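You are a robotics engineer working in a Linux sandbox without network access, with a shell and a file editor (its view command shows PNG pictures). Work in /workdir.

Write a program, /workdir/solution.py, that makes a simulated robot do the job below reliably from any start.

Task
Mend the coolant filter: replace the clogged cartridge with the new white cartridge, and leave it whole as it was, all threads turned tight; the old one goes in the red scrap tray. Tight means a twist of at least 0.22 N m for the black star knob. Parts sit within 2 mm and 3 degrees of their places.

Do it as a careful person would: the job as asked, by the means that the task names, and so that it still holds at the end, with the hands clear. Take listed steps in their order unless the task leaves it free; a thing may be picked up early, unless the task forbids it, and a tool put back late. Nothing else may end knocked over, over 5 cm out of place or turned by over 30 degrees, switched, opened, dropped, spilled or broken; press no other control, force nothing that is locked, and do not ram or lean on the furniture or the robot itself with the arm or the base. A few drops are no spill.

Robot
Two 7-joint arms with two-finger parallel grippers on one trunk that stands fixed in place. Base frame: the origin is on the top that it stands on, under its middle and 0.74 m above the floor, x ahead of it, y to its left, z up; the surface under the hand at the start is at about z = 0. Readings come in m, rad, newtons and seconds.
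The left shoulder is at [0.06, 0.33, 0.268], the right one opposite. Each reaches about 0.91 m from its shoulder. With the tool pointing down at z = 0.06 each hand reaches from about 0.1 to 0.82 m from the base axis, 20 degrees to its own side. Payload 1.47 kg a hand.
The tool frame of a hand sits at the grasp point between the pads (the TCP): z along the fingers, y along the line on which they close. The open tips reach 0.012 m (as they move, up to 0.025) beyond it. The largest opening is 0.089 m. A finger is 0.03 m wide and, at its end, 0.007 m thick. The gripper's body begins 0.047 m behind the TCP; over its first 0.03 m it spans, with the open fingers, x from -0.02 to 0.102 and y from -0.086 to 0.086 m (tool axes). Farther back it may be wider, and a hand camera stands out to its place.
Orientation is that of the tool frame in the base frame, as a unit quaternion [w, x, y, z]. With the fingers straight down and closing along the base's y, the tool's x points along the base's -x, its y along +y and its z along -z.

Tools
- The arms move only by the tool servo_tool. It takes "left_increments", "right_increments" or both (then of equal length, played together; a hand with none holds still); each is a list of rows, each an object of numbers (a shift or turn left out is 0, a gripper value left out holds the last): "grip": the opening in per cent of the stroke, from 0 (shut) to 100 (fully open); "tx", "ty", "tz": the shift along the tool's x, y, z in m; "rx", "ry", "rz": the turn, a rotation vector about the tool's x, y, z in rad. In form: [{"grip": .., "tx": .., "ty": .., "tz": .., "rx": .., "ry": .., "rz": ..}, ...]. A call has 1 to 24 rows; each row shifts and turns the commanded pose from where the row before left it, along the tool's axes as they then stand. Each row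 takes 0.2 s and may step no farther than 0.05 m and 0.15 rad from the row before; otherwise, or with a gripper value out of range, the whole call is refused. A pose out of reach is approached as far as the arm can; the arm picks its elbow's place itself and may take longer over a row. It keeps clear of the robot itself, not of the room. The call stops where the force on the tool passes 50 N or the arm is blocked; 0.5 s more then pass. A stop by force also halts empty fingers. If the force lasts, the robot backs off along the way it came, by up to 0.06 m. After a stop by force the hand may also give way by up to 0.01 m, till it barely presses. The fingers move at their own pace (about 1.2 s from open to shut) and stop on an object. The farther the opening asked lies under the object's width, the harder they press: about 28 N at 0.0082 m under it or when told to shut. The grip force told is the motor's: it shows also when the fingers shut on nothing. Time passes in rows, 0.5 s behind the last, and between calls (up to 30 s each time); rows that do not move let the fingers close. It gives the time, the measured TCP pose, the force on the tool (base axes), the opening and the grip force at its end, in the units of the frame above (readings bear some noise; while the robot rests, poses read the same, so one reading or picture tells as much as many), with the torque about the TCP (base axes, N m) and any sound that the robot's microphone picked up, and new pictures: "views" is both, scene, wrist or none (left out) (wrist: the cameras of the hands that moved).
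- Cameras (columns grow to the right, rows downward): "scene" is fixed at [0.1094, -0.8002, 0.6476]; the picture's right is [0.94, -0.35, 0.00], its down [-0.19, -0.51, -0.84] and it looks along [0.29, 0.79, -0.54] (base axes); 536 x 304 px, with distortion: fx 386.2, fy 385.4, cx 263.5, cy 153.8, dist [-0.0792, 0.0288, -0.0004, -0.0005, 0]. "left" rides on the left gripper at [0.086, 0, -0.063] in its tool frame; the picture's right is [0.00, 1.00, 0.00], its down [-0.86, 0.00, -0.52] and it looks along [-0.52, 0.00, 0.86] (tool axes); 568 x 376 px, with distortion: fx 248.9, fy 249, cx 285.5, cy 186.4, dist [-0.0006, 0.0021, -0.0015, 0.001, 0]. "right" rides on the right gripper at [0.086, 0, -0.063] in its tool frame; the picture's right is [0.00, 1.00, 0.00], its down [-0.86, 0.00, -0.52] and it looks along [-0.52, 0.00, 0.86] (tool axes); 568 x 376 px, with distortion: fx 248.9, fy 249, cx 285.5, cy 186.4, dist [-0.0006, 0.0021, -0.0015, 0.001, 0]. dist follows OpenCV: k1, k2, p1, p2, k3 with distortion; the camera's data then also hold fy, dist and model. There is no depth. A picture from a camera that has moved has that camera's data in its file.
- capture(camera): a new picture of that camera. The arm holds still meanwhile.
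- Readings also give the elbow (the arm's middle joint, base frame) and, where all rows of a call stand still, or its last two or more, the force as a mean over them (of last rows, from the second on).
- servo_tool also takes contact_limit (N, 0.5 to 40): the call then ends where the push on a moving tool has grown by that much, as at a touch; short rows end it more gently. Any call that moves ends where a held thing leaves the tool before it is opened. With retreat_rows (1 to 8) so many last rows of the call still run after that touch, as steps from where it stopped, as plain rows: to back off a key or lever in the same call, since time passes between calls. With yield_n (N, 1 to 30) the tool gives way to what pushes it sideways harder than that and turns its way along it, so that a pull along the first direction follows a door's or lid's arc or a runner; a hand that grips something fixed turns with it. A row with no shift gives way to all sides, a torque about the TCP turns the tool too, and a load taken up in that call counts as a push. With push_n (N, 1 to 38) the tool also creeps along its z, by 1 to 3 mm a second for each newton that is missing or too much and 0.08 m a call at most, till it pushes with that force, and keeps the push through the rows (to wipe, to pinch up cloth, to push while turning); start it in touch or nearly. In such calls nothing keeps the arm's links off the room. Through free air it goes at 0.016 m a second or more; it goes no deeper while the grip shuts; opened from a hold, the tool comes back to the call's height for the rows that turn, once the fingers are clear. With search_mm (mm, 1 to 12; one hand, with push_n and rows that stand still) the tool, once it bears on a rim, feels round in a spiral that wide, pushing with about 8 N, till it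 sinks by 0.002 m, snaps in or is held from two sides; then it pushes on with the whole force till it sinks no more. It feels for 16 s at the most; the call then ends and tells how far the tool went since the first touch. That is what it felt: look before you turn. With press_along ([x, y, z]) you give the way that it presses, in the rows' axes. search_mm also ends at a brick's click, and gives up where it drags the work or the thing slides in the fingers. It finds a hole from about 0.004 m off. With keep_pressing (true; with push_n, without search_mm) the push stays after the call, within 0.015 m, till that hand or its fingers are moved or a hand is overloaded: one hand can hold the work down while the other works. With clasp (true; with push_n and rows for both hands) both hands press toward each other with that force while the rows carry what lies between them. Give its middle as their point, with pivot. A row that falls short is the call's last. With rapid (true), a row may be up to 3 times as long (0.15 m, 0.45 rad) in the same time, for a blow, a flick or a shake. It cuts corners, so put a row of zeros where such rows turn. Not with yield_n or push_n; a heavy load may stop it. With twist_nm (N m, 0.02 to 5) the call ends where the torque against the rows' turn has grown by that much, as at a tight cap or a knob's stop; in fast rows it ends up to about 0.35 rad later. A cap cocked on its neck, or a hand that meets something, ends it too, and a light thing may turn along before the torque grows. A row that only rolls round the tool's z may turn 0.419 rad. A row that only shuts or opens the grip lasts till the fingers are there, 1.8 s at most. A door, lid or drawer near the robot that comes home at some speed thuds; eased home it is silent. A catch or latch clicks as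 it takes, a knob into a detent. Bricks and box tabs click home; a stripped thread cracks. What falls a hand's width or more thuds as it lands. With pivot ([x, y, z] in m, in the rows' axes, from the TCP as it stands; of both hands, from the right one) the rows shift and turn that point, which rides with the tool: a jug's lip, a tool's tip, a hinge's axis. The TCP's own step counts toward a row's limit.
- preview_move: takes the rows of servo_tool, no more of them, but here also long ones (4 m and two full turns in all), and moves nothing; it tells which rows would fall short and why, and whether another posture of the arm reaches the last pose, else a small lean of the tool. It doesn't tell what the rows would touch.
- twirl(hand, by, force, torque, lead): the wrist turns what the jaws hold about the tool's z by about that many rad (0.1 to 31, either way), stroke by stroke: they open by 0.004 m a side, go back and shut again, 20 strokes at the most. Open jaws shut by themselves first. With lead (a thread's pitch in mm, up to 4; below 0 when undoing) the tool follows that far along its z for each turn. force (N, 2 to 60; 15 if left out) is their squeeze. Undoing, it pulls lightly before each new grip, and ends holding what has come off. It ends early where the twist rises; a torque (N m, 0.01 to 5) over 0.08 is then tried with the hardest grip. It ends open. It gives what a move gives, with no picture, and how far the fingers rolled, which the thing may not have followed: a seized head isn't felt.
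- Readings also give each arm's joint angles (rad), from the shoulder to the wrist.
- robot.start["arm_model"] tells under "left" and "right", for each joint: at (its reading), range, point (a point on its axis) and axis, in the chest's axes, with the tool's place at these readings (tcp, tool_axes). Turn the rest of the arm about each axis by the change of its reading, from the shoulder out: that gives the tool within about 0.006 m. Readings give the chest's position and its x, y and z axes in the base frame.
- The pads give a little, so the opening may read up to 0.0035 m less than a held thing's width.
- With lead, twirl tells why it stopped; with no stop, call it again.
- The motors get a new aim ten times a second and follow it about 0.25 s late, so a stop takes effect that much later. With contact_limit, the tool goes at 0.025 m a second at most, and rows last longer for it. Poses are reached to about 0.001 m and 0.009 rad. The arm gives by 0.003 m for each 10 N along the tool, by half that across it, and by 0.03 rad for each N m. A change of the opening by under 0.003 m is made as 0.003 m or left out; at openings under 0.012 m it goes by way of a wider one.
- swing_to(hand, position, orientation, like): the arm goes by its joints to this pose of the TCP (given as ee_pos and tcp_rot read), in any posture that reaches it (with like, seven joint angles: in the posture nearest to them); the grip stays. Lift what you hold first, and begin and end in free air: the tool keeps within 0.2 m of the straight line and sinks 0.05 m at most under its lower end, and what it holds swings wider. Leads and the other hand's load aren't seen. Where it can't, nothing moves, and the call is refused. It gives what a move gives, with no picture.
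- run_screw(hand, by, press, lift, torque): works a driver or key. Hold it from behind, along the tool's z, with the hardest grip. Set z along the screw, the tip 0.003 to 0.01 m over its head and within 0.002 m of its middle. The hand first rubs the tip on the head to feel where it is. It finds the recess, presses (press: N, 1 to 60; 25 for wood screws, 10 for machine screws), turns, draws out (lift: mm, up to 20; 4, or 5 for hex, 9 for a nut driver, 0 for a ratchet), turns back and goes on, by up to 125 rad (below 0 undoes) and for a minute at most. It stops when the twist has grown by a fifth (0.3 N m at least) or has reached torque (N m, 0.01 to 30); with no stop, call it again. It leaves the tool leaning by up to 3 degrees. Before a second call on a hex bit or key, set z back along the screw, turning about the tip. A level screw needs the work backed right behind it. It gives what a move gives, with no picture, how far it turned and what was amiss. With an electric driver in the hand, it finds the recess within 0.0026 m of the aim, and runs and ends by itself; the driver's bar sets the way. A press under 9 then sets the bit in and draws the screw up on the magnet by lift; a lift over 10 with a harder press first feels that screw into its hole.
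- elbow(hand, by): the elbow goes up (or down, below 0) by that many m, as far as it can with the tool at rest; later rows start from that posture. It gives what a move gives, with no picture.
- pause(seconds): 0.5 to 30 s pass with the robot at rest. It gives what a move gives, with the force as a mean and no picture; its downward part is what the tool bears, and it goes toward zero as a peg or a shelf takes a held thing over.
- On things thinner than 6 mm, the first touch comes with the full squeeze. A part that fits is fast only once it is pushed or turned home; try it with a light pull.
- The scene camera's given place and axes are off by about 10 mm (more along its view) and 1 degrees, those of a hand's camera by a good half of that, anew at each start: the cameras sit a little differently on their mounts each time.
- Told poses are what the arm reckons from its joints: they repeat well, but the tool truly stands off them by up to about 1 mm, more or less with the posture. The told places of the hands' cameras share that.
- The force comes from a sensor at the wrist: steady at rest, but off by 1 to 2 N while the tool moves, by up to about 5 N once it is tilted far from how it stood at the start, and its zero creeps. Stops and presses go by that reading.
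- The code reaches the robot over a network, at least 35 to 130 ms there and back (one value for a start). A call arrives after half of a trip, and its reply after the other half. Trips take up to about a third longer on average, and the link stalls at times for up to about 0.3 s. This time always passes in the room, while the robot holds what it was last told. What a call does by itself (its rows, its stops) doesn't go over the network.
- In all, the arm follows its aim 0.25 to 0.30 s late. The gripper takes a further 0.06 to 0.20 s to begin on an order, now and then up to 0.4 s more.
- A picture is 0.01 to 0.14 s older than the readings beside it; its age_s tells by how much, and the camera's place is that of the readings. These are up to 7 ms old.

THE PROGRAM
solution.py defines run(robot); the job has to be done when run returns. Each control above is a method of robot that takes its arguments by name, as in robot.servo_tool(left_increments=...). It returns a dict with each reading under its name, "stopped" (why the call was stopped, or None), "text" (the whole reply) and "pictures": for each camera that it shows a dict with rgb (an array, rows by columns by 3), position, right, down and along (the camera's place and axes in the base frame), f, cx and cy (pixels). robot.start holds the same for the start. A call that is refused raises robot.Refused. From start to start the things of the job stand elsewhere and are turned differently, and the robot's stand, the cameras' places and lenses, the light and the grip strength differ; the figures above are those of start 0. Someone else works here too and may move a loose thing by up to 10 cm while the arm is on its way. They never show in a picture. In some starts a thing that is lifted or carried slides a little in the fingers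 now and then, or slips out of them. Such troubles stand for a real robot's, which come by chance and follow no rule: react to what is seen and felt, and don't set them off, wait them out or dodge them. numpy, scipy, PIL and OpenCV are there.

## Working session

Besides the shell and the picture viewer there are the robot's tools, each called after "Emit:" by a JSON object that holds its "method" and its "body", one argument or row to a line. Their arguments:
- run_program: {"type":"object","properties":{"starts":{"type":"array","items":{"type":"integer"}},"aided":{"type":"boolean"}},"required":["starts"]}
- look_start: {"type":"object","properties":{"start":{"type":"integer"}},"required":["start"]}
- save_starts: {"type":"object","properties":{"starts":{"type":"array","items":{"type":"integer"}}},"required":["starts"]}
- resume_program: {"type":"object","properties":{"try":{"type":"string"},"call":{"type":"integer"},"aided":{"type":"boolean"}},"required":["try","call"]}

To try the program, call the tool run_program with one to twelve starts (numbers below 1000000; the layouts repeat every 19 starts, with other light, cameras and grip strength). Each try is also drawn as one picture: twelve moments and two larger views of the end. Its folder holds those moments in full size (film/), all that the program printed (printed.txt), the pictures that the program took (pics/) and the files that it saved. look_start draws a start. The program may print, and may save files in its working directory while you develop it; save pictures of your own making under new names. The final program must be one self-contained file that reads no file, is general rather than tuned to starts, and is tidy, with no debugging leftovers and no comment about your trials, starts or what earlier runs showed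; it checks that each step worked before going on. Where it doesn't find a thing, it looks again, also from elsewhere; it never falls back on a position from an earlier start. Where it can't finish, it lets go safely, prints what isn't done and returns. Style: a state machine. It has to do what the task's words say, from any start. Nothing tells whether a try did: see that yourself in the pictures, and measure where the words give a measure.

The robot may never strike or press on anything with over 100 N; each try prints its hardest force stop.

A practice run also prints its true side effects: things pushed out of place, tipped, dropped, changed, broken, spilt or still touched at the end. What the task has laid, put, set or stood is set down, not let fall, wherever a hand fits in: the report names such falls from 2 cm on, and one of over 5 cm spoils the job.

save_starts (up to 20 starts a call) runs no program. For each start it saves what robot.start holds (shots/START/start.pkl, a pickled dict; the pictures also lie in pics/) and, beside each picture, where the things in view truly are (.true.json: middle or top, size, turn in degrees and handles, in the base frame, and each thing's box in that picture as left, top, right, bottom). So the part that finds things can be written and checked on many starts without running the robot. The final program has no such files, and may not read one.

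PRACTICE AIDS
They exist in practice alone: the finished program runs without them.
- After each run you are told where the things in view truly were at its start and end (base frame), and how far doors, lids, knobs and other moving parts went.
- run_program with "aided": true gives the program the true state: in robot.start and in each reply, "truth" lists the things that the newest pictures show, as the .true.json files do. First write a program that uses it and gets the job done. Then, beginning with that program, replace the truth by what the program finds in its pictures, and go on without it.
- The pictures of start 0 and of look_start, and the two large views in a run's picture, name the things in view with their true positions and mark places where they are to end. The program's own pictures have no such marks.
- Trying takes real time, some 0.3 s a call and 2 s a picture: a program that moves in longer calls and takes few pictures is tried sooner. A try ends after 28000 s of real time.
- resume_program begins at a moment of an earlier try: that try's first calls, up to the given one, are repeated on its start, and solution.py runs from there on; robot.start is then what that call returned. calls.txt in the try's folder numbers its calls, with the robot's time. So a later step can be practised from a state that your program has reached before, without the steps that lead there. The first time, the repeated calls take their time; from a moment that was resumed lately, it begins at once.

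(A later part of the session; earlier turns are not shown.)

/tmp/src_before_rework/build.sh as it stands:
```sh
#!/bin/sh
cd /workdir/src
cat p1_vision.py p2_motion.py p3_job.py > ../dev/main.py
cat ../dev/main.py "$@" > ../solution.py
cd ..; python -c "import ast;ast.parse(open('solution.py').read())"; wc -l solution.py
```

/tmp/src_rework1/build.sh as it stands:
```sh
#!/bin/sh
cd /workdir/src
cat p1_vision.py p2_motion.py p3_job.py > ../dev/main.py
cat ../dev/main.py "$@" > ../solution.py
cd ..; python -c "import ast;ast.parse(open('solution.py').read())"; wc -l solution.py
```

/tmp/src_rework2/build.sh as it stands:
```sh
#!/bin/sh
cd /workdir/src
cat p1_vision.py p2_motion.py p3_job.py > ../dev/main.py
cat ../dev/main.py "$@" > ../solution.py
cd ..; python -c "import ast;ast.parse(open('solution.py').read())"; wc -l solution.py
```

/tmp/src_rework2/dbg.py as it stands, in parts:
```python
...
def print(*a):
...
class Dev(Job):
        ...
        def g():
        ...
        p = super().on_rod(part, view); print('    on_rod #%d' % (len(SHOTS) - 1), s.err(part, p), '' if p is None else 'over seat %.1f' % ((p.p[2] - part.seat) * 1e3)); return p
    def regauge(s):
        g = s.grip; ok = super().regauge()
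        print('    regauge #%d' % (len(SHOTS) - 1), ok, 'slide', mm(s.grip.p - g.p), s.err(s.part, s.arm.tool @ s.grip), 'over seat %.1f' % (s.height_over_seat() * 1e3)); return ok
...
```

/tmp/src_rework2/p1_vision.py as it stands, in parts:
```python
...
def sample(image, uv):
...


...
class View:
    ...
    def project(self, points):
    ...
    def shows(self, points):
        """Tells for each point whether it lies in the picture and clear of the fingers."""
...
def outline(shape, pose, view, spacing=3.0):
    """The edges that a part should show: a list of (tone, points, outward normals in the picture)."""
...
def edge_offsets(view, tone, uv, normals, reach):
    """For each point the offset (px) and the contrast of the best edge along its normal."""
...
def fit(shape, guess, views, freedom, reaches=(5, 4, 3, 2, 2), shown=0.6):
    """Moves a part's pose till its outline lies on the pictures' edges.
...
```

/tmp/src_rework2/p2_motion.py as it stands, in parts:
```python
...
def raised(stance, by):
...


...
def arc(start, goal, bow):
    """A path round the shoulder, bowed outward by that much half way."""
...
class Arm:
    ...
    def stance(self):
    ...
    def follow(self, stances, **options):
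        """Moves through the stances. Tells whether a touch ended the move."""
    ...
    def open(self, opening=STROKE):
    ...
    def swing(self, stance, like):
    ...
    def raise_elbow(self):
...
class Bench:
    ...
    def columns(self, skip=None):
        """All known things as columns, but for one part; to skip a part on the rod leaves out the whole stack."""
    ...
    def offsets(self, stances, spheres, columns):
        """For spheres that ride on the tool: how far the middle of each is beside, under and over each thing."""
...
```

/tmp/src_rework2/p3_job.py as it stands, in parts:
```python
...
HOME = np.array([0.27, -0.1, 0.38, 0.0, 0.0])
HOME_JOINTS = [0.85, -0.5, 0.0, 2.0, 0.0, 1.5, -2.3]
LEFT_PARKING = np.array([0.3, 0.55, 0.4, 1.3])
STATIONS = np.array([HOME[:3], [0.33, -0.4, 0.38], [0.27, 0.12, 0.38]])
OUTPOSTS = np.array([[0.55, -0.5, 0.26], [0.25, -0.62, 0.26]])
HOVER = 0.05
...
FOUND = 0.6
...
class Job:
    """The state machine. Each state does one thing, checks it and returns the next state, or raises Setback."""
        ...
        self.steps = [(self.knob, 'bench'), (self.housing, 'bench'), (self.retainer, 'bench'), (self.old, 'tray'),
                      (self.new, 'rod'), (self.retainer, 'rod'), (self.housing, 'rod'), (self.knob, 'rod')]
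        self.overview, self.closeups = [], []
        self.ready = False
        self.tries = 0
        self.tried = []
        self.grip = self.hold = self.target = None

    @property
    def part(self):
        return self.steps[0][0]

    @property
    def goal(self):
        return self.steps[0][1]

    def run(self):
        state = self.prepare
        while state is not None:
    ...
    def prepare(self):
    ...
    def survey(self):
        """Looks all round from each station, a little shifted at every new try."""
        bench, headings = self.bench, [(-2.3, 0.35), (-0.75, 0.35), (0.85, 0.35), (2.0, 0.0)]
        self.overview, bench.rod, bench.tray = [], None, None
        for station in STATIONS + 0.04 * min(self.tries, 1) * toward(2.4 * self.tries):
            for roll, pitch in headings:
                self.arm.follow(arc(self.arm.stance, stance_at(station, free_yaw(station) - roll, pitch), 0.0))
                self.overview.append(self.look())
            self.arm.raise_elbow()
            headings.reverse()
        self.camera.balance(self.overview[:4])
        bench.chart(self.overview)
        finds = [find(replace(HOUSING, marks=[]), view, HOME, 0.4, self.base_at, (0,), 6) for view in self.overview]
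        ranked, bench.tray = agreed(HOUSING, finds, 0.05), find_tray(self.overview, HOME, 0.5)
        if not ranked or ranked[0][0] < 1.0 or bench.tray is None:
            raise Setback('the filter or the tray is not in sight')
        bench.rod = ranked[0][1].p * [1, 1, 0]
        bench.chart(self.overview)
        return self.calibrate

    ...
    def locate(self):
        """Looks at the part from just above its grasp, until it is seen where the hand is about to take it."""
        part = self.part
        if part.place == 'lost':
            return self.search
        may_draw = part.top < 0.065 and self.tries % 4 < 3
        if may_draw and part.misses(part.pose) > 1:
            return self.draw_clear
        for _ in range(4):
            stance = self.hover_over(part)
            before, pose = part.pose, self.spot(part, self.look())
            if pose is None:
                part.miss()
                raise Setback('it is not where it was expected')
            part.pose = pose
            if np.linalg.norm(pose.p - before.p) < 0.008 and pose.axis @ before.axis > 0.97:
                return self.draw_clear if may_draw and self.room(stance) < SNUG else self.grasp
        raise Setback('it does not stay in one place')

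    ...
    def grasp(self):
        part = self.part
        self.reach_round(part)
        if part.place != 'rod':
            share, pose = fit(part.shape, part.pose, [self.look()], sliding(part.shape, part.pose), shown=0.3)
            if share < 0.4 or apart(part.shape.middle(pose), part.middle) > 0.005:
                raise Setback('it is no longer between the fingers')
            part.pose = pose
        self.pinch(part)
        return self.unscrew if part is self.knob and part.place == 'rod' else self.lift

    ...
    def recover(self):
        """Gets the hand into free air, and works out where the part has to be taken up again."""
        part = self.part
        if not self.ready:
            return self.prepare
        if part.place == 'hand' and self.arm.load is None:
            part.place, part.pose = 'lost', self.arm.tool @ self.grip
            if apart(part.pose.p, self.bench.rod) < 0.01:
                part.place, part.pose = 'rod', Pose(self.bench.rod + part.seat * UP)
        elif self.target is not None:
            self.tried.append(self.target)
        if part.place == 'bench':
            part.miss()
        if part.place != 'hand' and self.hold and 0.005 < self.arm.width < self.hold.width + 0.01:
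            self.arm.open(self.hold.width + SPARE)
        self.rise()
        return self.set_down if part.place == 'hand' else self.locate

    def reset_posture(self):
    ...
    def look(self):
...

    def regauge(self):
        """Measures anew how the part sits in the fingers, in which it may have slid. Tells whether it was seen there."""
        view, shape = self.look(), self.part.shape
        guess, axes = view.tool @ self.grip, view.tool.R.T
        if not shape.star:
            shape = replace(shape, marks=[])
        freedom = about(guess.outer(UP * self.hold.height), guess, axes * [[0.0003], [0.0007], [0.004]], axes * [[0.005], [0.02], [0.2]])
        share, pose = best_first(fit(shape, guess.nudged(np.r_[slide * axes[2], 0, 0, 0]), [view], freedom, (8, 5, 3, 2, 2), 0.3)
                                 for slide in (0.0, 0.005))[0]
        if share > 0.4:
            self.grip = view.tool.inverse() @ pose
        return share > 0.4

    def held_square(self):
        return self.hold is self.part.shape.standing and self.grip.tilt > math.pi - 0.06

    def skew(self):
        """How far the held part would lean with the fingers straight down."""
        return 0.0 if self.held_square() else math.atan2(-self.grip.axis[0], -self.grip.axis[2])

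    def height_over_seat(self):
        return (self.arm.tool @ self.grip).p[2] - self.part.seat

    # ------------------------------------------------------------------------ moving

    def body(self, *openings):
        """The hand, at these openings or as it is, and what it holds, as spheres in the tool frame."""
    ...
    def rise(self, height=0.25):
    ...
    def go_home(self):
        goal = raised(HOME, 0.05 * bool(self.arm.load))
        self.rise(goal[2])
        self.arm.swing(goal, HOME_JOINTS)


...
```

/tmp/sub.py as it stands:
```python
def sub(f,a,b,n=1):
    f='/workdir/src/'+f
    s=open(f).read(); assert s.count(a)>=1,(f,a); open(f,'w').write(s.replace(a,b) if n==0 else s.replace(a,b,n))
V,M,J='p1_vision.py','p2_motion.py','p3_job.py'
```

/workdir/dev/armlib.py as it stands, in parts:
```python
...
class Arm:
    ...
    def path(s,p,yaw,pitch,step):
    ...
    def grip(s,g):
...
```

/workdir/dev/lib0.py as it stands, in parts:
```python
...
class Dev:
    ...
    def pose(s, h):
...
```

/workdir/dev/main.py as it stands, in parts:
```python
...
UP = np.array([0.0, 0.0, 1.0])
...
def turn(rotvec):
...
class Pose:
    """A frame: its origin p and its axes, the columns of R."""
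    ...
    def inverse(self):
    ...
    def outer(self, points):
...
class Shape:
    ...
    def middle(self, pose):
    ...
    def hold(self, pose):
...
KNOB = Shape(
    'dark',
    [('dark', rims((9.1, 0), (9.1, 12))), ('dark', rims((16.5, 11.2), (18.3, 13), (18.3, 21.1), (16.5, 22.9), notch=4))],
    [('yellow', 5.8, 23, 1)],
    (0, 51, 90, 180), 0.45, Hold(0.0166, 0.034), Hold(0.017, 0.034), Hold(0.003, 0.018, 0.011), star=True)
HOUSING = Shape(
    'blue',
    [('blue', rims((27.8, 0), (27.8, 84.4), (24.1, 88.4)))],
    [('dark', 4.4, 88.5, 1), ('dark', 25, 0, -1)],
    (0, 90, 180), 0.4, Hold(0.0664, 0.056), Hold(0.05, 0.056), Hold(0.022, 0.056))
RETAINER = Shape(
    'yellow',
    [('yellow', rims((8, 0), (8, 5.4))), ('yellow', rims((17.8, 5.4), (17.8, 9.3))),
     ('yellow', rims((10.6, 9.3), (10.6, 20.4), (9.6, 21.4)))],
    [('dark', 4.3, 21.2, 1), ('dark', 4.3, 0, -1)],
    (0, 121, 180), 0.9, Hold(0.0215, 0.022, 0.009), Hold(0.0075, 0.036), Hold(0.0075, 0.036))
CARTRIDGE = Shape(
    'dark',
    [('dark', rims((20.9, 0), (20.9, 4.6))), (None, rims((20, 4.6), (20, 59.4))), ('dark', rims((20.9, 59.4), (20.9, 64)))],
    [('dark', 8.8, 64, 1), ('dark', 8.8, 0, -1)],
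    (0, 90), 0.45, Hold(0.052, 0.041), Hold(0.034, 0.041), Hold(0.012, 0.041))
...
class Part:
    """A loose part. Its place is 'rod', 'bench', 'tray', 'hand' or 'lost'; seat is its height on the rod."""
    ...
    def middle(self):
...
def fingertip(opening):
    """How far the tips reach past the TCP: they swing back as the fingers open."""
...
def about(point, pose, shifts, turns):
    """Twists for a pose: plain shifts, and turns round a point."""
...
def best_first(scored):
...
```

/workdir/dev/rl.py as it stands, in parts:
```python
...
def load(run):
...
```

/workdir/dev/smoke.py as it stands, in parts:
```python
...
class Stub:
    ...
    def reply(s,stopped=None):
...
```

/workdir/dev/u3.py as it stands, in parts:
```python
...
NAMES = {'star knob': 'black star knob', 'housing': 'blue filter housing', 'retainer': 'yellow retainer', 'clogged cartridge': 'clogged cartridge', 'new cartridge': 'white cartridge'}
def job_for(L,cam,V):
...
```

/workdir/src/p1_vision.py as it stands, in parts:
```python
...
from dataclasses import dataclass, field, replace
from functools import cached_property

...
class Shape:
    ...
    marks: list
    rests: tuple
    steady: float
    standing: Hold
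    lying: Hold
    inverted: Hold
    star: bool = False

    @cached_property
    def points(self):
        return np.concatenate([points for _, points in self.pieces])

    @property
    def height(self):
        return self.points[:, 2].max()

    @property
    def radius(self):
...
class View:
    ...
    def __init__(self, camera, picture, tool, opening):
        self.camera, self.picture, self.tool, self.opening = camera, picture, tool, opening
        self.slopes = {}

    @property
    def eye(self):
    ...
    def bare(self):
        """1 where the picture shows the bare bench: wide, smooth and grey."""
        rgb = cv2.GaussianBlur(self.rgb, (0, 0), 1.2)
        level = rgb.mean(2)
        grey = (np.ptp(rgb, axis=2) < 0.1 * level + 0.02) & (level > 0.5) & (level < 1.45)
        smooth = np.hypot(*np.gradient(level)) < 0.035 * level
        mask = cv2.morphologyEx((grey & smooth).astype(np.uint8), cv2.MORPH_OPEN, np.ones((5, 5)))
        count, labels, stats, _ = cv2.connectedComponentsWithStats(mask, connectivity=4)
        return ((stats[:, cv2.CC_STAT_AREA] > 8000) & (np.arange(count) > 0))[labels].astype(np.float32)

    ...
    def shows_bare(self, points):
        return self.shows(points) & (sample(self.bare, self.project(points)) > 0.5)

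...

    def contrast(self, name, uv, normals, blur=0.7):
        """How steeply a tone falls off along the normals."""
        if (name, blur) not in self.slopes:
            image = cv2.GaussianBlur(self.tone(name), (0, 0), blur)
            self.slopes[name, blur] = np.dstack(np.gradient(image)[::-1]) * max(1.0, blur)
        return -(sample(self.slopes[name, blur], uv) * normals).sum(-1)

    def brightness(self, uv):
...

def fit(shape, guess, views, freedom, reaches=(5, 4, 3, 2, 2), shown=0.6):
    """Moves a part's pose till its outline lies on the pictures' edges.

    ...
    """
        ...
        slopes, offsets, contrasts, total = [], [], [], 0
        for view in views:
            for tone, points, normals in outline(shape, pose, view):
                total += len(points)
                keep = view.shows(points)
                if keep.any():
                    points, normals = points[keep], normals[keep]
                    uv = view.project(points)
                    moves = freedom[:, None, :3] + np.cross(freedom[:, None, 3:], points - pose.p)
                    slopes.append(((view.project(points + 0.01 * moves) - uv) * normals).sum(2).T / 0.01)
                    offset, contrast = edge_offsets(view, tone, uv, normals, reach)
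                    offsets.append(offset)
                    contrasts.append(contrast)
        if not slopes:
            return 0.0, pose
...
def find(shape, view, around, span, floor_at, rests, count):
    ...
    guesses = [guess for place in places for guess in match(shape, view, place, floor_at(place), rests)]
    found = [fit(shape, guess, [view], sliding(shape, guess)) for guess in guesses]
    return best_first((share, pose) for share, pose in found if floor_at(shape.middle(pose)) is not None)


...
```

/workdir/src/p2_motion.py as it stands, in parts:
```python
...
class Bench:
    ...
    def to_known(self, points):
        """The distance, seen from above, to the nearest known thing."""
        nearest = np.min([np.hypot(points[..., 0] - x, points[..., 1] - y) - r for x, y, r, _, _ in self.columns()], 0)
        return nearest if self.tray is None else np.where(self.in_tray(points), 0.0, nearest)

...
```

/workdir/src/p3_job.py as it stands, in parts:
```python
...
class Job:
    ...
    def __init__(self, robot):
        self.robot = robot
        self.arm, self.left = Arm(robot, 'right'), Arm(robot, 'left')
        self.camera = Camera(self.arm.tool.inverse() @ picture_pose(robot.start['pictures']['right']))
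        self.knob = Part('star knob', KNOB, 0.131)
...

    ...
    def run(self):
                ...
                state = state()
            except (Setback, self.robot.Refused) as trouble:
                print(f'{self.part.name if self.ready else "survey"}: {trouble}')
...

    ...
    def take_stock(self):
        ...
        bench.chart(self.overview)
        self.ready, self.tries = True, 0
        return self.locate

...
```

```bash
cd /workdir; python3 - <<'E'
exec(open('/tmp/sub.py').read())
sub(V,'from functools import cached_property','from functools import cached_property, lru_cache, reduce')
sub(V,'''        self.slopes = {}

''','''
''')
sub(V,'''    @cached_property
    def rgb(self):''','''    @property
    @lru_cache(maxsize=2)
    def rgb(self):''')
sub(V,'''    @cached_property
    def light(self):''','''    @property
    @lru_cache(maxsize=2)
    def light(self):''')
sub(V,'"""1 where the picture shows the bare bench','"""255 where the picture shows the bare bench')
sub(V,"return ((stats[:, cv2.CC_STAT_AREA] > 8000) & (np.arange(count) > 0))[labels].astype(np.float32)",
      "return np.uint8(255) * ((stats[:, cv2.CC_STAT_AREA] > 8000) & (np.arange(count) > 0))[labels]")
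sub(V,"self.project(points)) > 0.5)","self.project(points)) > 127)")
sub(V,'''    def contrast(self, name, uv, normals, blur=0.7):
        """How steeply a tone falls off along the normals."""
        if (name, blur) not in self.slopes:
            image = cv2.GaussianBlur(self.tone(name), (0, 0), blur)
            self.slopes[name, blur] = np.dstack(np.gradient(image)[::-1]) * max(1.0, blur)
        return -(sample(self.slopes[name, blur], uv) * normals).sum(-1)
''','''    @lru_cache(maxsize=8)
    def slopes(self, name, blur):
        return np.dstack(np.gradient(cv2.GaussianBlur(self.tone(name), (0, 0), blur))[::-1]) * max(1.0, blur)

    def contrast(self, name, uv, normals, blur=0.7):
        """How steeply a tone falls off along the normals."""
        return -(sample(self.slopes(name, blur), uv) * normals).sum(-1)
''')
sub(V,'''def fit(shape, guess, views, freedom, reaches=(5, 4, 3, 2, 2), shown=0.6):
    """Moves a part's pose till its outline lies on the pictures' edges.''','''def fit(shape, guess, view, freedom, reaches=(5, 4, 3, 2, 2), shown=0.6):
    """Moves a part's pose till its outline lies on the picture's edges.''')
sub(V,'''        for view in views:
            for tone, points, normals in outline(shape, pose, view):
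                total += len(points)
                keep = view.shows(points)
                if keep.any():
                    points, normals = points[keep], normals[keep]
                    uv = view.project(points)
                    moves = freedom[:, None, :3] + np.cross(freedom[:, None, 3:], points - pose.p)
                    slopes.append(((view.project(points + 0.01 * moves) - uv) * normals).sum(2).T / 0.01)
                    offset, contrast = edge_offsets(view, tone, uv, normals, reach)
                    offsets.append(offset)
                    contrasts.append(contrast)
''','''        for tone, points, normals in outline(shape, pose, view):
            total += len(points)
            keep = view.shows(points)
            if keep.any():
                points, normals = points[keep], normals[keep]
                uv = view.project(points)
                moves = freedom[:, None, :3] + np.cross(freedom[:, None, 3:], points - pose.p)
                slopes.append(((view.project(points + 0.01 * moves) - uv) * normals).sum(2).T / 0.01)
                offset, contrast = edge_offsets(view, tone, uv, normals, reach)
                offsets.append(offset)
                contrasts.append(contrast)
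''')
sub(V,'guess, [view], sliding','guess, view, sliding')
sub(J,'[view]','view',0); sub(J,'[self.look()], sliding','self.look(), sliding'); sub('dbg.py','[view]','view')
sub(M,"nearest = np.min([np.hypot(points[..., 0] - x, points[..., 1] - y) - r for x, y, r, _, _ in self.columns()], 0)",
      "nearest = reduce(np.minimum, (np.hypot(points[..., 0] - x, points[..., 1] - y) - r for x, y, r, _, _ in self.columns()))")
sub(J,'''HOME_JOINTS = [0.85, -0.5, 0.0, 2.0, 0.0, 1.5, -2.3]
''','''HOME_JOINTS = [0.85, -0.5, 0.0, 2.0, 0.0, 1.5, -2.3]
STRETCHED = np.array([0.505, -0.192, 0.38, -0.54, 0.0])
STRETCHED_JOINTS = [0.3, 0.0, 0.0, 1.6, 0.0, 1.55, -2.3]
''')
sub(J,'''        goal = raised(HOME, 0.05 * bool(self.arm.load))
        self.rise(goal[2])
        self.arm.swing(goal, HOME_JOINTS)
''','''        """Returns to the usual posture. A twisted shoulder is first unwound with the upper arm upright."""
        home, stretched = (raised(stance, 0.05 * bool(self.arm.load)) for stance in (HOME, STRETCHED))
        self.rise(home[2])
        if abs(self.arm.joints[2]) > 1.2:
            with suppress(OutOfReach):
                self.arm.follow(arc(self.arm.stance, stretched, 0.0))
            self.arm.swing(stretched, STRETCHED_JOINTS)
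        self.arm.swing(home, HOME_JOINTS)
''')
sub(J,'''            return self.search
        may_draw''','''            return self.search
        if abs(self.arm.joints[2]) > 2.0:
            with suppress(self.robot.Refused):
                self.go_home()
        may_draw''')
E
grep -n "find_tray(view\|find_tray(\[" src/p3_job.py; sed -i 's/\[v\],/v,/' dev/u12.py; src/build.sh; cd dev; cat > u15.py <<'E'
from u3 import *
import resource
print(resource.getrusage(0).ru_maxrss/1e3)
L,cam,V=load('027_start61'); print(len(V),resource.getrusage(0).ru_maxrss/1e3); t=time.time(); j=job_for(L,cam,V)
print(resource.getrusage(0).ru_maxrss/1e3,time.time()-t, j.new.pose.p)
E
python u15.py
```

```text
392:        tray = find_tray([self.look()], self.bench.tray.p, 0.25)
395:            tray = find_tray([self.look()], self.bench.tray.p, 0.4)
1559 solution.py
93.992
57 146.856
195.196 11.260717868804932 [ 0.22   -0.2739  0.    ]
```

```bash
cd /workdir; python3 - <<'E'
exec(open('/tmp/sub.py').read())
s=open('/workdir/src/p3_job.py').read()
a=s.index('    def regauge(self):'); b=s.index('    def skew(self):')
s=s[:a]+'''    def regauge(self):
        """Measures anew how the part sits in the fingers, in which it may have slid or swung. Tells whether it was seen there."""
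        view, shape = self.look(), self.part.shape
        held, axes = view.tool @ self.grip, view.tool.R.T
        pads = view.tool.outer(UP * (fingertip(self.hold.width) - 0.01))
        if not shape.star:
            shape = replace(shape, marks=[])

        def fitted(slide, swing, play):
            R = turn(swing * axes[1])
            guess = Pose(pads + R @ (held.p - slide * UP - pads), R @ held.R)
            freedom = about(pads, guess, axes * [[0.0003 * play], [0.0007], [0.004]], axes * [[0.005], [0.02 * play], [0.2]])
            return fit(shape, guess, view, freedom, (8, 5, 3, 2, 2), 0.3)

        near = [fitted(slide, 0.0, 1) for slide in (0.0, 0.005)]
        far = [fitted(slide, swing, 8) for slide in np.arange(0, 0.03, 0.007) for swing in (-0.4, -0.2, 0.0, 0.2, 0.4)]
        share, pose = best_first(near + [(share - 0.2, pose) for share, pose in far])[0]
        if share > 0.4:
            self.grip = view.tool.inverse() @ pose
        return share > 0.4

    def held_square(self):
        deep = self.grip.outer(UP * self.hold.height)[2] < fingertip(self.hold.width)
        return self.hold is self.part.shape.standing and self.grip.tilt > math.pi - 0.06 and deep

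'''+s[b:]
open('/workdir/src/p3_job.py','w').write(s)
E
src/build.sh; cd dev; cat > u16.py <<'E'
from u3 import *
import re
import main
runs=sorted(os.path.basename(os.path.dirname(r)) for r in glob.glob('/workdir/runs/*/log.pkl') if os.path.basename(os.path.dirname(r))[:3]>=sys.argv[1])
SH={'star knob':KNOB,'housing':HOUSING,'retainer':RETAINER,'clogged cartridge':CARTRIDGE,'new cartridge':CARTRIDGE}
rec=[]
_bf=main.best_first
def bf(x):
    x=list(x); rec[:]=[s for s,_ in x]; return _bf(x)
main.best_first=bf
for run in runs:
    ks=[int(k) for k in re.findall(r'regauge #(\d+)',open(f'/workdir/runs/{run}/full.txt').read())]
    if not ks: continue
    L,cam,V=load(run)
    for k in ks:
        v=V[k]; s=v.shot; j=Job.__new__(Job); part=Part(s['part'],SH[s['part']],0); j.steps=[(part,'rod')]; j.look=lambda: v
        j.grip=g=Pose(*s['grip']); j.hold=part.shape.hold(Pose(*s['pose']))
        ok=j.regauge(); t=[t for t in s['truth'] if t['name']==NAMES[part.name]]; pose=v.tool@j.grip
        near,far=max(rec[:2]),max(rec[2:])
        err=(part.shape.middle(pose)-t[0]['centre'])*1e3 if t else np.zeros(3)
        if far>near-.12 or not ok or np.abs(err).max()>2 or len(sys.argv)>2: print(run,k,s['state'],part.name,ok,'near %.2f far %.2f'%(near,far+.2),'err',err.round(1),'tilt %.0f'%math.degrees(pose.tilt),t and t[0]['tilt'],'moved',((j.grip.p-g.p)*1e3).round(1),j.held_square(),flush=True)
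E
python u16.py 019
```

```text
1568 solution.py
019_start23 35 insert housing True near 0.67 far 0.73 err [ 2.4 -1.1 -1. ] tilt 1 0 moved [-0.8 -0.1 -0.1] True
019_start25 49 insert star knob True near 0.64 far 0.73 err [ 0.  -0.7  0.2] tilt 2 1 moved [-0.1  0.1 -0.7] True
019_start26 28 insert retainer True near 0.75 far 0.84 err [-0.5 -0.5  0.1] tilt 0 0 moved [-0.1  0.1 -0.1] True
020_start44 28 insert retainer True near 0.65 far 0.89 err [ 0.5 -0.6 -1.6] tilt 1 0 moved [-1.3  0.   2. ] True
020_start47 45 insert retainer True near 0.70 far 0.84 err [-0.6  1.1 -0.4] tilt 0 0 moved [-0.2  0.   0.2] True
022_start63 38 insert retainer True near 0.79 far 0.96 err [-0.3  0.4 -0.2] tilt 1 0 moved [-0.3  0.3  0.5] True
026_start58 80 insert retainer True near 0.80 far 0.95 err [ 1.1  0.1 -0.4] tilt 0 0 moved [-0.3  0.   0.4] True
026_start62 88 insert retainer True near 0.82 far 0.95 err [ 1.  -0.4 -0.1] tilt 0 0 moved [-0.3 -0.1  0.3] True
026_start63 79 insert retainer True near 0.84 far 0.94 err [-0.9 -0.2 -0.9] tilt 1 0 moved [-0.3  0.1  0.4] True
027_start63 41 insert retainer True near 0.80 far 0.95 err [-0.3  0.3 -0.3] tilt 1 1 moved [-0.4  0.1  0. ] True
027_start68 111 insert housing True near 0.14 far 0.81 err [ 0.1 -0.8  0.3] tilt 23 24 moved [-33.   -4.7  19.9] False
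```

```bash
cd /workdir; python3 - <<'E'
exec(open('/tmp/sub.py').read())
sub(J,'''    def regauge(self):
        """Measures anew how the part sits in the fingers, in which it may have slid or swung. Tells whether it was seen there."""''','''    def regauge(self, least=0.0):
        """Measures how the part sits in the fingers, and notes it if it has slid or swung by that much. Tells whether it was seen."""''')
sub(J,'''        near = [fitted(slide, 0.0, 1) for slide in (0.0, 0.005)]
        far = [fitted(slide, swing, 8) for slide in np.arange(0, 0.03, 0.007) for swing in (-0.4, -0.2, 0.0, 0.2, 0.4)]
        share, pose = best_first(near + [(share - 0.2, pose) for share, pose in far])[0]
        if share > 0.4:
''','''        share, pose = best_first(fitted(slide, 0.0, 1) for slide in (0.0, 0.005))[0]
        if share < 0.55:
            slides = np.arange(0.0, shape.height - self.hold.height + 0.012, 0.007)
            loose = best_first(fitted(slide, swing, 8) for slide in slides for swing in (-0.4, -0.2, 0.0, 0.2, 0.4))[0]
            share, pose = loose if loose[0] > max(FOUND, share + 0.2) else (share, pose)
        if share > 0.4 and np.linalg.norm(pose.p - held.p) >= least:
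''')
sub(J,'''        self.arm.raise_elbow()
        if self.goal == 'tray':
            return self.discard
''','''        self.arm.raise_elbow()
        return self.carry

    def carry(self):
        """Sees whether the part has slid in the fingers, and chooses where to take it."""
        if self.hold is self.part.shape.standing:
            self.regauge(0.003)
        if self.goal == 'tray':
            return self.discard
''')
sub(J,'''        return self.set_down if part.place == 'hand' else self.locate
''','''        return self.put_back if part.place == 'hand' else self.locate
''')
E
grep -n "set_down" src/p3_job.py
```

```text
234:        return self.insert if self.goal == 'rod' and self.held_square() else self.set_down
238:    def set_down(self):
277:            return self.set_down
371:                self.set_down()
```

```bash
cd /workdir; python3 - <<'E'
exec(open('/tmp/sub.py').read())
sub(J,'''        return self.carry

    def carry(self):
        """Sees whether the part has slid in the fingers, and chooses where to take it."""
        if self.hold is self.part.shape.standing:
            self.regauge(0.003)
''','''        self.check_hold()
''')
sub(J,'''        return self.put_back if part.place == 'hand' else self.locate
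''','''        if part.place != 'hand':
            return self.locate
        self.check_hold()
        return self.set_down
''')
sub(J,'''    def held_square(self):''','''    def check_hold(self):
        if self.hold is self.part.shape.standing:
            self.regauge(0.003)

    def held_square(self):''')
sub('dbg.py','''    def regauge(s):
        g = s.grip; ok = super().regauge()''','''    def regauge(s, *a):
        g = s.grip; ok = super().regauge(*a)''')
sub(J,'''        self.ready, self.tries = True, 0
''','''        self.ready, self.tries, self.overview, self.closeups = True, 0, [], []
''')
E
src/build.sh; cd dev; sed -i 's/near,far=max(rec\[:2\]),max(rec\[2:\])/near=far=0/; s/if far>near-.12 or not ok/if not ok/' u16.py; python u16.py 019; python smoke.py
```

```text
1578 solution.py
019_start23 35 insert housing True near 0.00 far 0.20 err [ 2.4 -1.1 -1. ] tilt 1 0 moved [-0.8 -0.1 -0.1] True
star knob 0 grasp pitch 0.0 release 0.0 -> rest 0 0 hover cpu 0.1
star knob 51 grasp pitch 0.26 release 0.89 -> rest 0 0 hover cpu 0.0
star knob 90 grasp pitch 0.26 release 1.13 -> rest 0 0 hover cpu 0.0
star knob 180 grasp pitch -0.5 release 1.07 -> rest 90 90 hover cpu 0.2
housing 0 grasp pitch 0.0 release 0.0 -> rest 0 0 hover cpu 0.1
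housing 90 grasp pitch 0.26 release -0.0 -> rest 90 90 hover cpu 0.0
housing 180 grasp pitch -0.5 release 1.07 -> rest 90 90 hover cpu 0.2
retainer 0 grasp pitch 0.0 release 0.0 -> rest 0 0 hover cpu 0.1
retainer 121 grasp pitch 0.26 release 1.13 -> rest 0 0 hover cpu 0.0
retainer 180 grasp pitch 0.0 release 1.03 -> rest 121 121 hover cpu 0.2
clogged cartridge 0 grasp pitch 0.0 release 0.0 -> rest 0 0 hover cpu 0.1
clogged cartridge 90 grasp pitch 0.0 release 1.13 -> rest 0 0 hover cpu 0.0
```

```bash
cd /workdir; python3 - <<'E'
exec(open('/tmp/sub.py').read())
sub(J,'''        self.robot = robot
        self.arm, self.left''','''        self.robot = robot
        self.troubles = (Setback, robot.Refused, ValueError, cv2.error)
        self.arm, self.left''')
sub(J,'except (Setback, self.robot.Refused) as trouble:','except self.troubles as trouble:',0)
E
cat > src/x_flip.py <<'E'

class Trial(Dev):
    def run(s):
        s.prepare(); a=s.arm
        def show(w): print(w, a.reply['t'], a.stance.round(2), np.round(a.joints,1).tolist())
        for like, places in (([2.6,0,-2.3,1.6,0,1.55,-2.3], [[.21,-.1,.25,0,0]]), ([2.6,0,-2.3,1.6,0,1.55,-2.3], [[.3,-.6,.2,-2.2,0]]), ([-2.0,0,2.3,1.6,0,1.55,-2.3], [[.3,-.5,.25,-4,0]]), ([2.6,0,-2.3,1.6,0,1.55,-2.3], [[.6,-.2,.2,-4.5,.5]])):
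            try:
                a.follow(arc(a.stance, STRETCHED, 0)); a.swing(STRETCHED, like); show('flipped')
                for p in places: a.follow(arc(a.stance, np.array(p), 0)); show('there')
            except s.troubles as e: print('E', e)
            try: s.go_home(); show('home')
            except s.troubles as e: print('E2', e)
E
src/build.sh dbg.py x_flip.py
```

```text
1682 solution.py
```

Emit:
{"method": "run_program", "body": {
  "starts": [57]
}}

```text
start 57: the program ran to its end; ended at 124 s after 39 calls; force stops 0; side effects: none; picture: runs/028_start57/film.png
truly, at the start (base frame, m): white cartridge middle [0.13, -0.182, 0.032], turned -103.0 degrees; blue filter housing middle [0.21, -0.05, 0.087], turned -90.0 degrees; black star knob middle [0.21, -0.05, 0.143], turned -90.0 degrees; scrap top [0.309, 0.128, 0.004], turned -104.0 degrees; red scrap tray middle [0.309, 0.128, 0.018], turned -104.0 degrees; leaflet middle [0.578, -0.141, 0.133], turned -86.0 degrees
truly, at the end (base frame, m): white cartridge middle [0.13, -0.182, 0.032], turned -103.0 degrees; blue filter housing middle [0.21, -0.05, 0.087], turned -90.0 degrees; black star knob middle [0.21, -0.05, 0.143], turned -90.0 degrees; scrap top [0.309, 0.128, 0.004], turned -104.0 degrees; red scrap tray middle [0.309, 0.128, 0.018], turned -104.0 degrees
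flipped 13.3 [ 0.51 -0.19  0.38 -0.54  0.  ] [-0.8, -0.0, 1.1, 1.6, 0.0, 1.5, -2.3]
there 17.1 [ 0.21 -0.1   0.25 -0.   -0.  ] [-0.0, -1.0, 0.7, 2.5, 0.6, 1.5, -2.8]
home 25.5 [ 0.27 -0.1   0.38  0.    0.  ] [0.9, -0.5, -0.0, 2.1, -0.0, 1.6, -2.3]
flipped 31.3 [ 0.5  -0.19  0.38 -0.54 -0.  ] [2.4, 0.0, -2.1, 1.6, 0.0, 1.5, -2.3]
there 36.4 [ 0.3 -0.6  0.2 -2.2  0. ] [1.8, 0.4, -2.7, 2.5, 0.2, 1.0, -2.0]
home 55.0 [ 0.27 -0.1   0.38  0.    0.  ] [0.9, -0.5, -0.0, 2.1, -0.0, 1.6, -2.3]
flipped 62.4 [ 0.5  -0.19  0.38 -0.54  0.  ] [-1.7, 0.1, 2.1, 1.6, -0.1, 1.5, -2.3]
there 69.6 [ 0.3  -0.5   0.25 -4.    0.  ] [-2.7, 0.9, 2.4, 2.5, -0.6, 1.5, 0.8]
home 88.2 [ 0.27 -0.1   0.38  0.   -0.  ] [0.9, -0.5, -0.0, 2.1, -0.0, 1.6, -2.3]
flipped 94.1 [ 0.51 -0.19  0.38 -0.54  0.  ] [2.4, 0.0, -2.2, 1.6, 0.0, 1.5, -2.3]
there 102.8 [ 0.6 -0.2  0.2 -4.5  0.5] [2.8, -0.6, -2.2, 1.6, -0.9, 1.5, 2.2]
home 124.4 [ 0.27 -0.1   0.38  0.   -0.  ] [0.9, -0.5, -0.0, 2.1, -0.0, 1.6, -2.3]
```

```bash
cd /workdir; src/build.sh dbg.py
```

```text
1670 solution.py
```

Emit:
{"method": "run_program", "body": {
  "starts": [200,201,202,203,204,205,206,207,208,209,210,211],
  "aided": true
}}

```text
start 200: the program ran to its end; ended at 771 s after 246 calls; force stops 0; side effects: none; picture: runs/029_start200/film.png
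truly, at the start (base frame, m): white cartridge middle [0.118, -0.021, 0.032], turned 145.0 degrees; blue filter housing middle [0.16, -0.15, 0.087], turned -90.0 degrees; black star knob middle [0.16, -0.15, 0.143], turned -90.0 degrees; scrap top [0.216, 0.123, 0.004], turned -99.0 degrees; leaflet middle [0.444, -0.067, 0.133], turned -81.0 degrees
truly, at the end (base frame, m): blue filter housing middle [0.161, -0.15, 0.087], turned -91.0 degrees; black star knob middle [0.16, -0.15, 0.142], turned -123.0 degrees; clogged cartridge middle [0.215, 0.121, 0.036], turned -90.0 degrees; scrap top [0.216, 0.123, 0.004], turned -99.0 degrees; leaflet middle [0.444, -0.067, 0.133], turned -81.0 degrees
Done: the new cartridge is in, the knob is tight and the clogged cartridge is in the tray.

start 201: the program ran to its end; ended at 770 s after 244 calls; force stops 0; side effects: none; picture: runs/029_start201/film.png
truly, at the start (base frame, m): white cartridge middle [-0.002, -0.11, 0.032], turned -120.0 degrees; blue filter housing middle [0.21, -0.1, 0.087], turned -90.0 degrees; black star knob middle [0.21, -0.1, 0.143], turned -90.0 degrees; scrap top [0.19, 0.131, 0.004], turned -67.0 degrees; leaflet middle [0.467, 0.021, 0.133], turned -104.0 degrees
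truly, at the end (base frame, m): blue filter housing middle [0.21, -0.099, 0.087], turned -93.0 degrees; black star knob middle [0.21, -0.1, 0.142], turned -116.0 degrees; clogged cartridge middle [0.19, 0.13, 0.036], turned -90.0 degrees; scrap top [0.19, 0.131, 0.004], turned -67.0 degrees; leaflet middle [0.467, 0.021, 0.133], turned -104.0 degrees; red scrap tray middle [0.19, 0.131, 0.018], turned -67.0 degrees
Done: the new cartridge is in, the knob is tight and the clogged cartridge is in the tray.

start 202: the program ran to its end; ended at 730 s after 231 calls; force stops 0; side effects: none; picture: runs/029_start202/film.png
truly, at the start (base frame, m): white cartridge middle [0.339, -0.105, 0.032], turned -2.0 degrees; blue filter housing middle [0.26, 0.0, 0.087], turned -90.0 degrees; black star knob middle [0.26, 0.0, 0.143], turned -90.0 degrees; scrap top [0.323, 0.259, 0.004], turned -57.0 degrees; leaflet middle [0.56, -0.019, 0.133], turned -85.0 degrees; red scrap tray middle [0.323, 0.259, 0.018], turned -57.0 degrees
truly, at the end (base frame, m): white cartridge middle [0.26, 0.0, 0.074], turned 16.0 degrees; blue filter housing middle [0.26, 0.001, 0.087], turned -90.0 degrees; black star knob middle [0.26, 0.0, 0.142], turned -139.0 degrees; clogged cartridge middle [0.321, 0.26, 0.036], turned -90.0 degrees; scrap top [0.323, 0.259, 0.004], turned -57.0 degrees; leaflet middle [0.56, -0.019, 0.133], turned -85.0 degrees
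Done: the new cartridge is in, the knob is tight and the clogged cartridge is in the tray.

start 203: the program ran to its end; ended at 803 s after 253 calls; force stops 0; side effects: none; picture: runs/029_start203/film.png
truly, at the start (base frame, m): white cartridge middle [0.166, -0.195, 0.032], turned 137.0 degrees; blue filter housing middle [0.26, -0.15, 0.087], turned -90.0 degrees; black star knob middle [0.26, -0.15, 0.143], turned -90.0 degrees; scrap top [0.207, 0.036, 0.004], turned -75.0 degrees; leaflet middle [0.543, -0.103, 0.133], turned -95.0 degrees; ear defenders middle [0.67, -0.65, 0.041], turned -80.0 degrees; red scrap tray middle [0.207, 0.036, 0.018], turned -75.0 degrees; blue soft jaw middle [0.51, -0.77, 0.012], turned -83.0 degrees
truly, at the end (base frame, m): white cartridge middle [0.26, -0.15, 0.074], turned 137.0 degrees; blue filter housing middle [0.26, -0.149, 0.087], turned -90.0 degrees; black star knob middle [0.26, -0.15, 0.142], turned -112.0 degrees; clogged cartridge middle [0.205, 0.036, 0.036], turned -75.0 degrees; scrap top [0.207, 0.036, 0.004], turned -75.0 degrees; leaflet middle [0.543, -0.103, 0.133], turned -95.0 degrees; red scrap tray middle [0.207, 0.036, 0.018], turned -75.0 degrees
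clogged cartridge: it slipped out of the fingers
Done: the new cartridge is in, the knob is tight and the clogged cartridge is in the tray.

start 204: the program ran to its end; ended at 763 s after 247 calls; force stops 0; side effects: none; picture: runs/029_start204/film.png
truly, at the start (base frame, m): white cartridge middle [0.264, -0.374, 0.032], turned -152.0 degrees; blue filter housing middle [0.26, -0.05, 0.087], turned -90.0 degrees; black star knob middle [0.26, -0.05, 0.143], turned -90.0 degrees; leaflet middle [0.514, 0.006, 0.133], turned -77.0 degrees
truly, at the end (base frame, m): white cartridge middle [0.26, -0.05, 0.074], turned -98.0 degrees; blue filter housing middle [0.261, -0.049, 0.087], turned -90.0 degrees; black star knob middle [0.26, -0.05, 0.142], turned -134.0 degrees; clogged cartridge middle [0.225, 0.235, 0.036], turned -72.0 degrees; scrap top [0.224, 0.235, 0.004], turned -108.0 degrees; leaflet middle [0.514, 0.006, 0.133], turned -77.0 degrees
Done: the new cartridge is in, the knob is tight and the clogged cartridge is in the tray.

start 205: the program ran to its end; ended at 728 s after 230 calls; force stops 0; side effects: none; picture: runs/029_start205/film.png
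truly, at the start (base frame, m): white cartridge middle [0.369, -0.164, 0.032], turned -96.0 degrees; blue filter housing middle [0.26, -0.1, 0.087], turned -90.0 degrees; black star knob middle [0.26, -0.1, 0.143], turned -90.0 degrees; scrap top [0.363, 0.135, 0.004], turned -98.0 degrees; leaflet middle [0.586, -0.195, 0.133], turned -99.0 degrees; red scrap tray middle [0.363, 0.135, 0.018], turned -98.0 degrees
truly, at the end (base frame, m): white cartridge middle [0.26, -0.099, 0.074], turned -61.0 degrees; blue filter housing middle [0.26, -0.099, 0.087], turned -90.0 degrees; black star knob middle [0.26, -0.1, 0.142], turned -104.0 degrees; clogged cartridge middle [0.365, 0.135, 0.036], turned -72.0 degrees; scrap top [0.363, 0.135, 0.004], turned -98.0 degrees; leaflet middle [0.586, -0.195, 0.133], turned -99.0 degrees
Done: the new cartridge is in, the knob is tight and the clogged cartridge is in the tray.

start 206: the program ran to its end; ended at 750 s after 249 calls; force stops 0; side effects: none; picture: runs/029_start206/film.png
truly, at the start (base frame, m): white cartridge middle [0.366, 0.0, 0.032], turned -83.0 degrees; blue filter housing middle [0.26, -0.05, 0.087], turned -90.0 degrees; black star knob middle [0.26, -0.05, 0.143], turned -90.0 degrees; scrap top [0.273, 0.248, 0.004], turned -52.0 degrees; leaflet middle [0.628, -0.147, 0.133], turned -109.0 degrees; red scrap tray middle [0.273, 0.248, 0.018], turned -52.0 degrees
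truly, at the end (base frame, m): white cartridge middle [0.26, -0.05, 0.074], turned -90.0 degrees; blue filter housing middle [0.26, -0.049, 0.087], turned -91.0 degrees; black star knob middle [0.26, -0.05, 0.142], turned -108.0 degrees; clogged cartridge middle [0.275, 0.246, 0.036], turned -70.0 degrees; scrap top [0.273, 0.248, 0.004], turned -52.0 degrees
housing: it slipped out of the fingers
retainer: it slipped out of the fingers
Done: the new cartridge is in, the knob is tight and the clogged cartridge is in the tray.

start 207: the program ran to its end; ended at 727 s after 229 calls; force stops 0; side effects: none; picture: runs/029_start207/film.png
truly, at the start (base frame, m): white cartridge middle [0.189, -0.167, 0.032], turned 46.0 degrees; blue filter housing middle [0.26, 0.0, 0.087], turned -90.0 degrees; black star knob middle [0.26, 0.0, 0.143], turned -90.0 degrees; scrap top [0.235, 0.165, 0.004], turned -91.0 degrees; red scrap tray middle [0.235, 0.165, 0.018], turned -91.0 degrees; leaflet middle [0.631, 0.03, 0.133], turned -86.0 degrees
truly, at the end (base frame, m): blue filter housing middle [0.26, 0.001, 0.087], turned -90.0 degrees; black star knob middle [0.26, 0.0, 0.142], turned -131.0 degrees; clogged cartridge middle [0.24, 0.165, 0.036], turned -90.0 degrees; scrap top [0.235, 0.165, 0.004], turned -91.0 degrees; red scrap tray middle [0.235, 0.165, 0.018], turned -91.0 degrees
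Done: the new cartridge is in, the knob is tight and the clogged cartridge is in the tray.

start 208: the program ran to its end; ended at 795 s after 258 calls; force stops 0; side effects: none; picture: runs/029_start208/film.png
truly, at the start (base frame, m): white cartridge middle [0.025, -0.19, 0.032], turned -69.0 degrees; blue filter housing middle [0.21, 0.0, 0.087], turned -90.0 degrees; black star knob middle [0.21, 0.0, 0.143], turned -90.0 degrees; scrap top [0.284, 0.251, 0.004], turned -115.0 degrees; leaflet middle [0.507, -0.139, 0.133], turned -91.0 degrees; red scrap tray middle [0.284, 0.251, 0.018], turned -115.0 degrees
truly, at the end (base frame, m): blue filter housing middle [0.21, 0.001, 0.087], turned -90.0 degrees; black star knob middle [0.21, 0.0, 0.142], turned -132.0 degrees; clogged cartridge middle [0.285, 0.251, 0.036], turned -90.0 degrees; scrap top [0.284, 0.251, 0.004], turned -115.0 degrees; leaflet middle [0.507, -0.139, 0.133], turned -91.0 degrees
Done: the new cartridge is in, the knob is tight and the clogged cartridge is in the tray.

start 209: the program ran to its end; ended at 797 s after 259 calls; force stops 0; side effects: none; picture: runs/029_start209/film.png
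truly, at the start (base frame, m): white cartridge middle [0.13, -0.182, 0.032], turned -103.0 degrees; blue filter housing middle [0.21, -0.05, 0.087], turned -90.0 degrees; black star knob middle [0.21, -0.05, 0.143], turned -90.0 degrees; scrap top [0.309, 0.129, 0.004], turned -104.0 degrees; leaflet middle [0.578, -0.14, 0.133], turned -86.0 degrees; red scrap tray middle [0.309, 0.129, 0.018], turned -104.0 degrees
truly, at the end (base frame, m): blue filter housing middle [0.211, -0.049, 0.087], turned -89.0 degrees; black star knob middle [0.21, -0.05, 0.142], turned -130.0 degrees; clogged cartridge middle [0.31, 0.13, 0.036], turned -90.0 degrees; scrap top [0.309, 0.129, 0.004], turned -104.0 degrees; red scrap tray middle [0.309, 0.129, 0.018], turned -104.0 degrees
new cartridge: the arm fell short
Done: the new cartridge is in, the knob is tight and the clogged cartridge is in the tray.

start 210: the program ran to its end; ended at 755 s after 243 calls; force stops 0; side effects: none; picture: runs/029_start210/film.png
truly, at the start (base frame, m): white cartridge middle [0.084, 0.04, 0.032], turned -68.0 degrees; blue filter housing middle [0.21, 0.0, 0.087], turned -90.0 degrees; black star knob middle [0.21, 0.0, 0.143], turned -90.0 degrees; scrap top [0.294, 0.18, 0.004], turned -75.0 degrees; leaflet middle [0.514, -0.098, 0.133], turned -95.0 degrees; red scrap tray middle [0.294, 0.18, 0.018], turned -75.0 degrees
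truly, at the end (base frame, m): blue filter housing middle [0.21, 0.0, 0.087], turned -90.0 degrees; black star knob middle [0.21, 0.0, 0.142], turned -137.0 degrees; clogged cartridge middle [0.295, 0.18, 0.036], turned -90.0 degrees; scrap top [0.294, 0.18, 0.004], turned -75.0 degrees; red scrap tray middle [0.294, 0.18, 0.018], turned -75.0 degrees; leaflet middle [0.514, -0.098, 0.133], turned -95.0 degrees
Done: the new cartridge is in, the knob is tight and the clogged cartridge is in the tray.

start 211: the program ran to its end; ended at 785 s after 263 calls; force stops 0; side effects: none; picture: runs/029_start211/film.png
truly, at the start (base frame, m): white cartridge middle [0.26, -0.307, 0.032], turned -78.0 degrees; blue filter housing middle [0.26, -0.05, 0.087], turned -90.0 degrees; black star knob middle [0.26, -0.05, 0.143], turned -90.0 degrees; scrap top [0.245, 0.246, 0.004], turned -125.0 degrees; leaflet middle [0.552, -0.049, 0.133], turned -78.0 degrees; red scrap tray middle [0.245, 0.246, 0.018], turned -125.0 degrees
truly, at the end (base frame, m): white cartridge middle [0.26, -0.05, 0.074], turned -42.0 degrees; blue filter housing middle [0.26, -0.049, 0.087], turned -84.0 degrees; black star knob middle [0.26, -0.05, 0.142], turned -135.0 degrees; clogged cartridge middle [0.247, 0.245, 0.036], turned -73.0 degrees; scrap top [0.245, 0.246, 0.004], turned -125.0 degrees; leaflet middle [0.552, -0.049, 0.133], turned -78.0 degrees
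housing: it slipped out of the fingers
Done: the new cartridge is in, the knob is tight and the clogged cartridge is in the tray.
```

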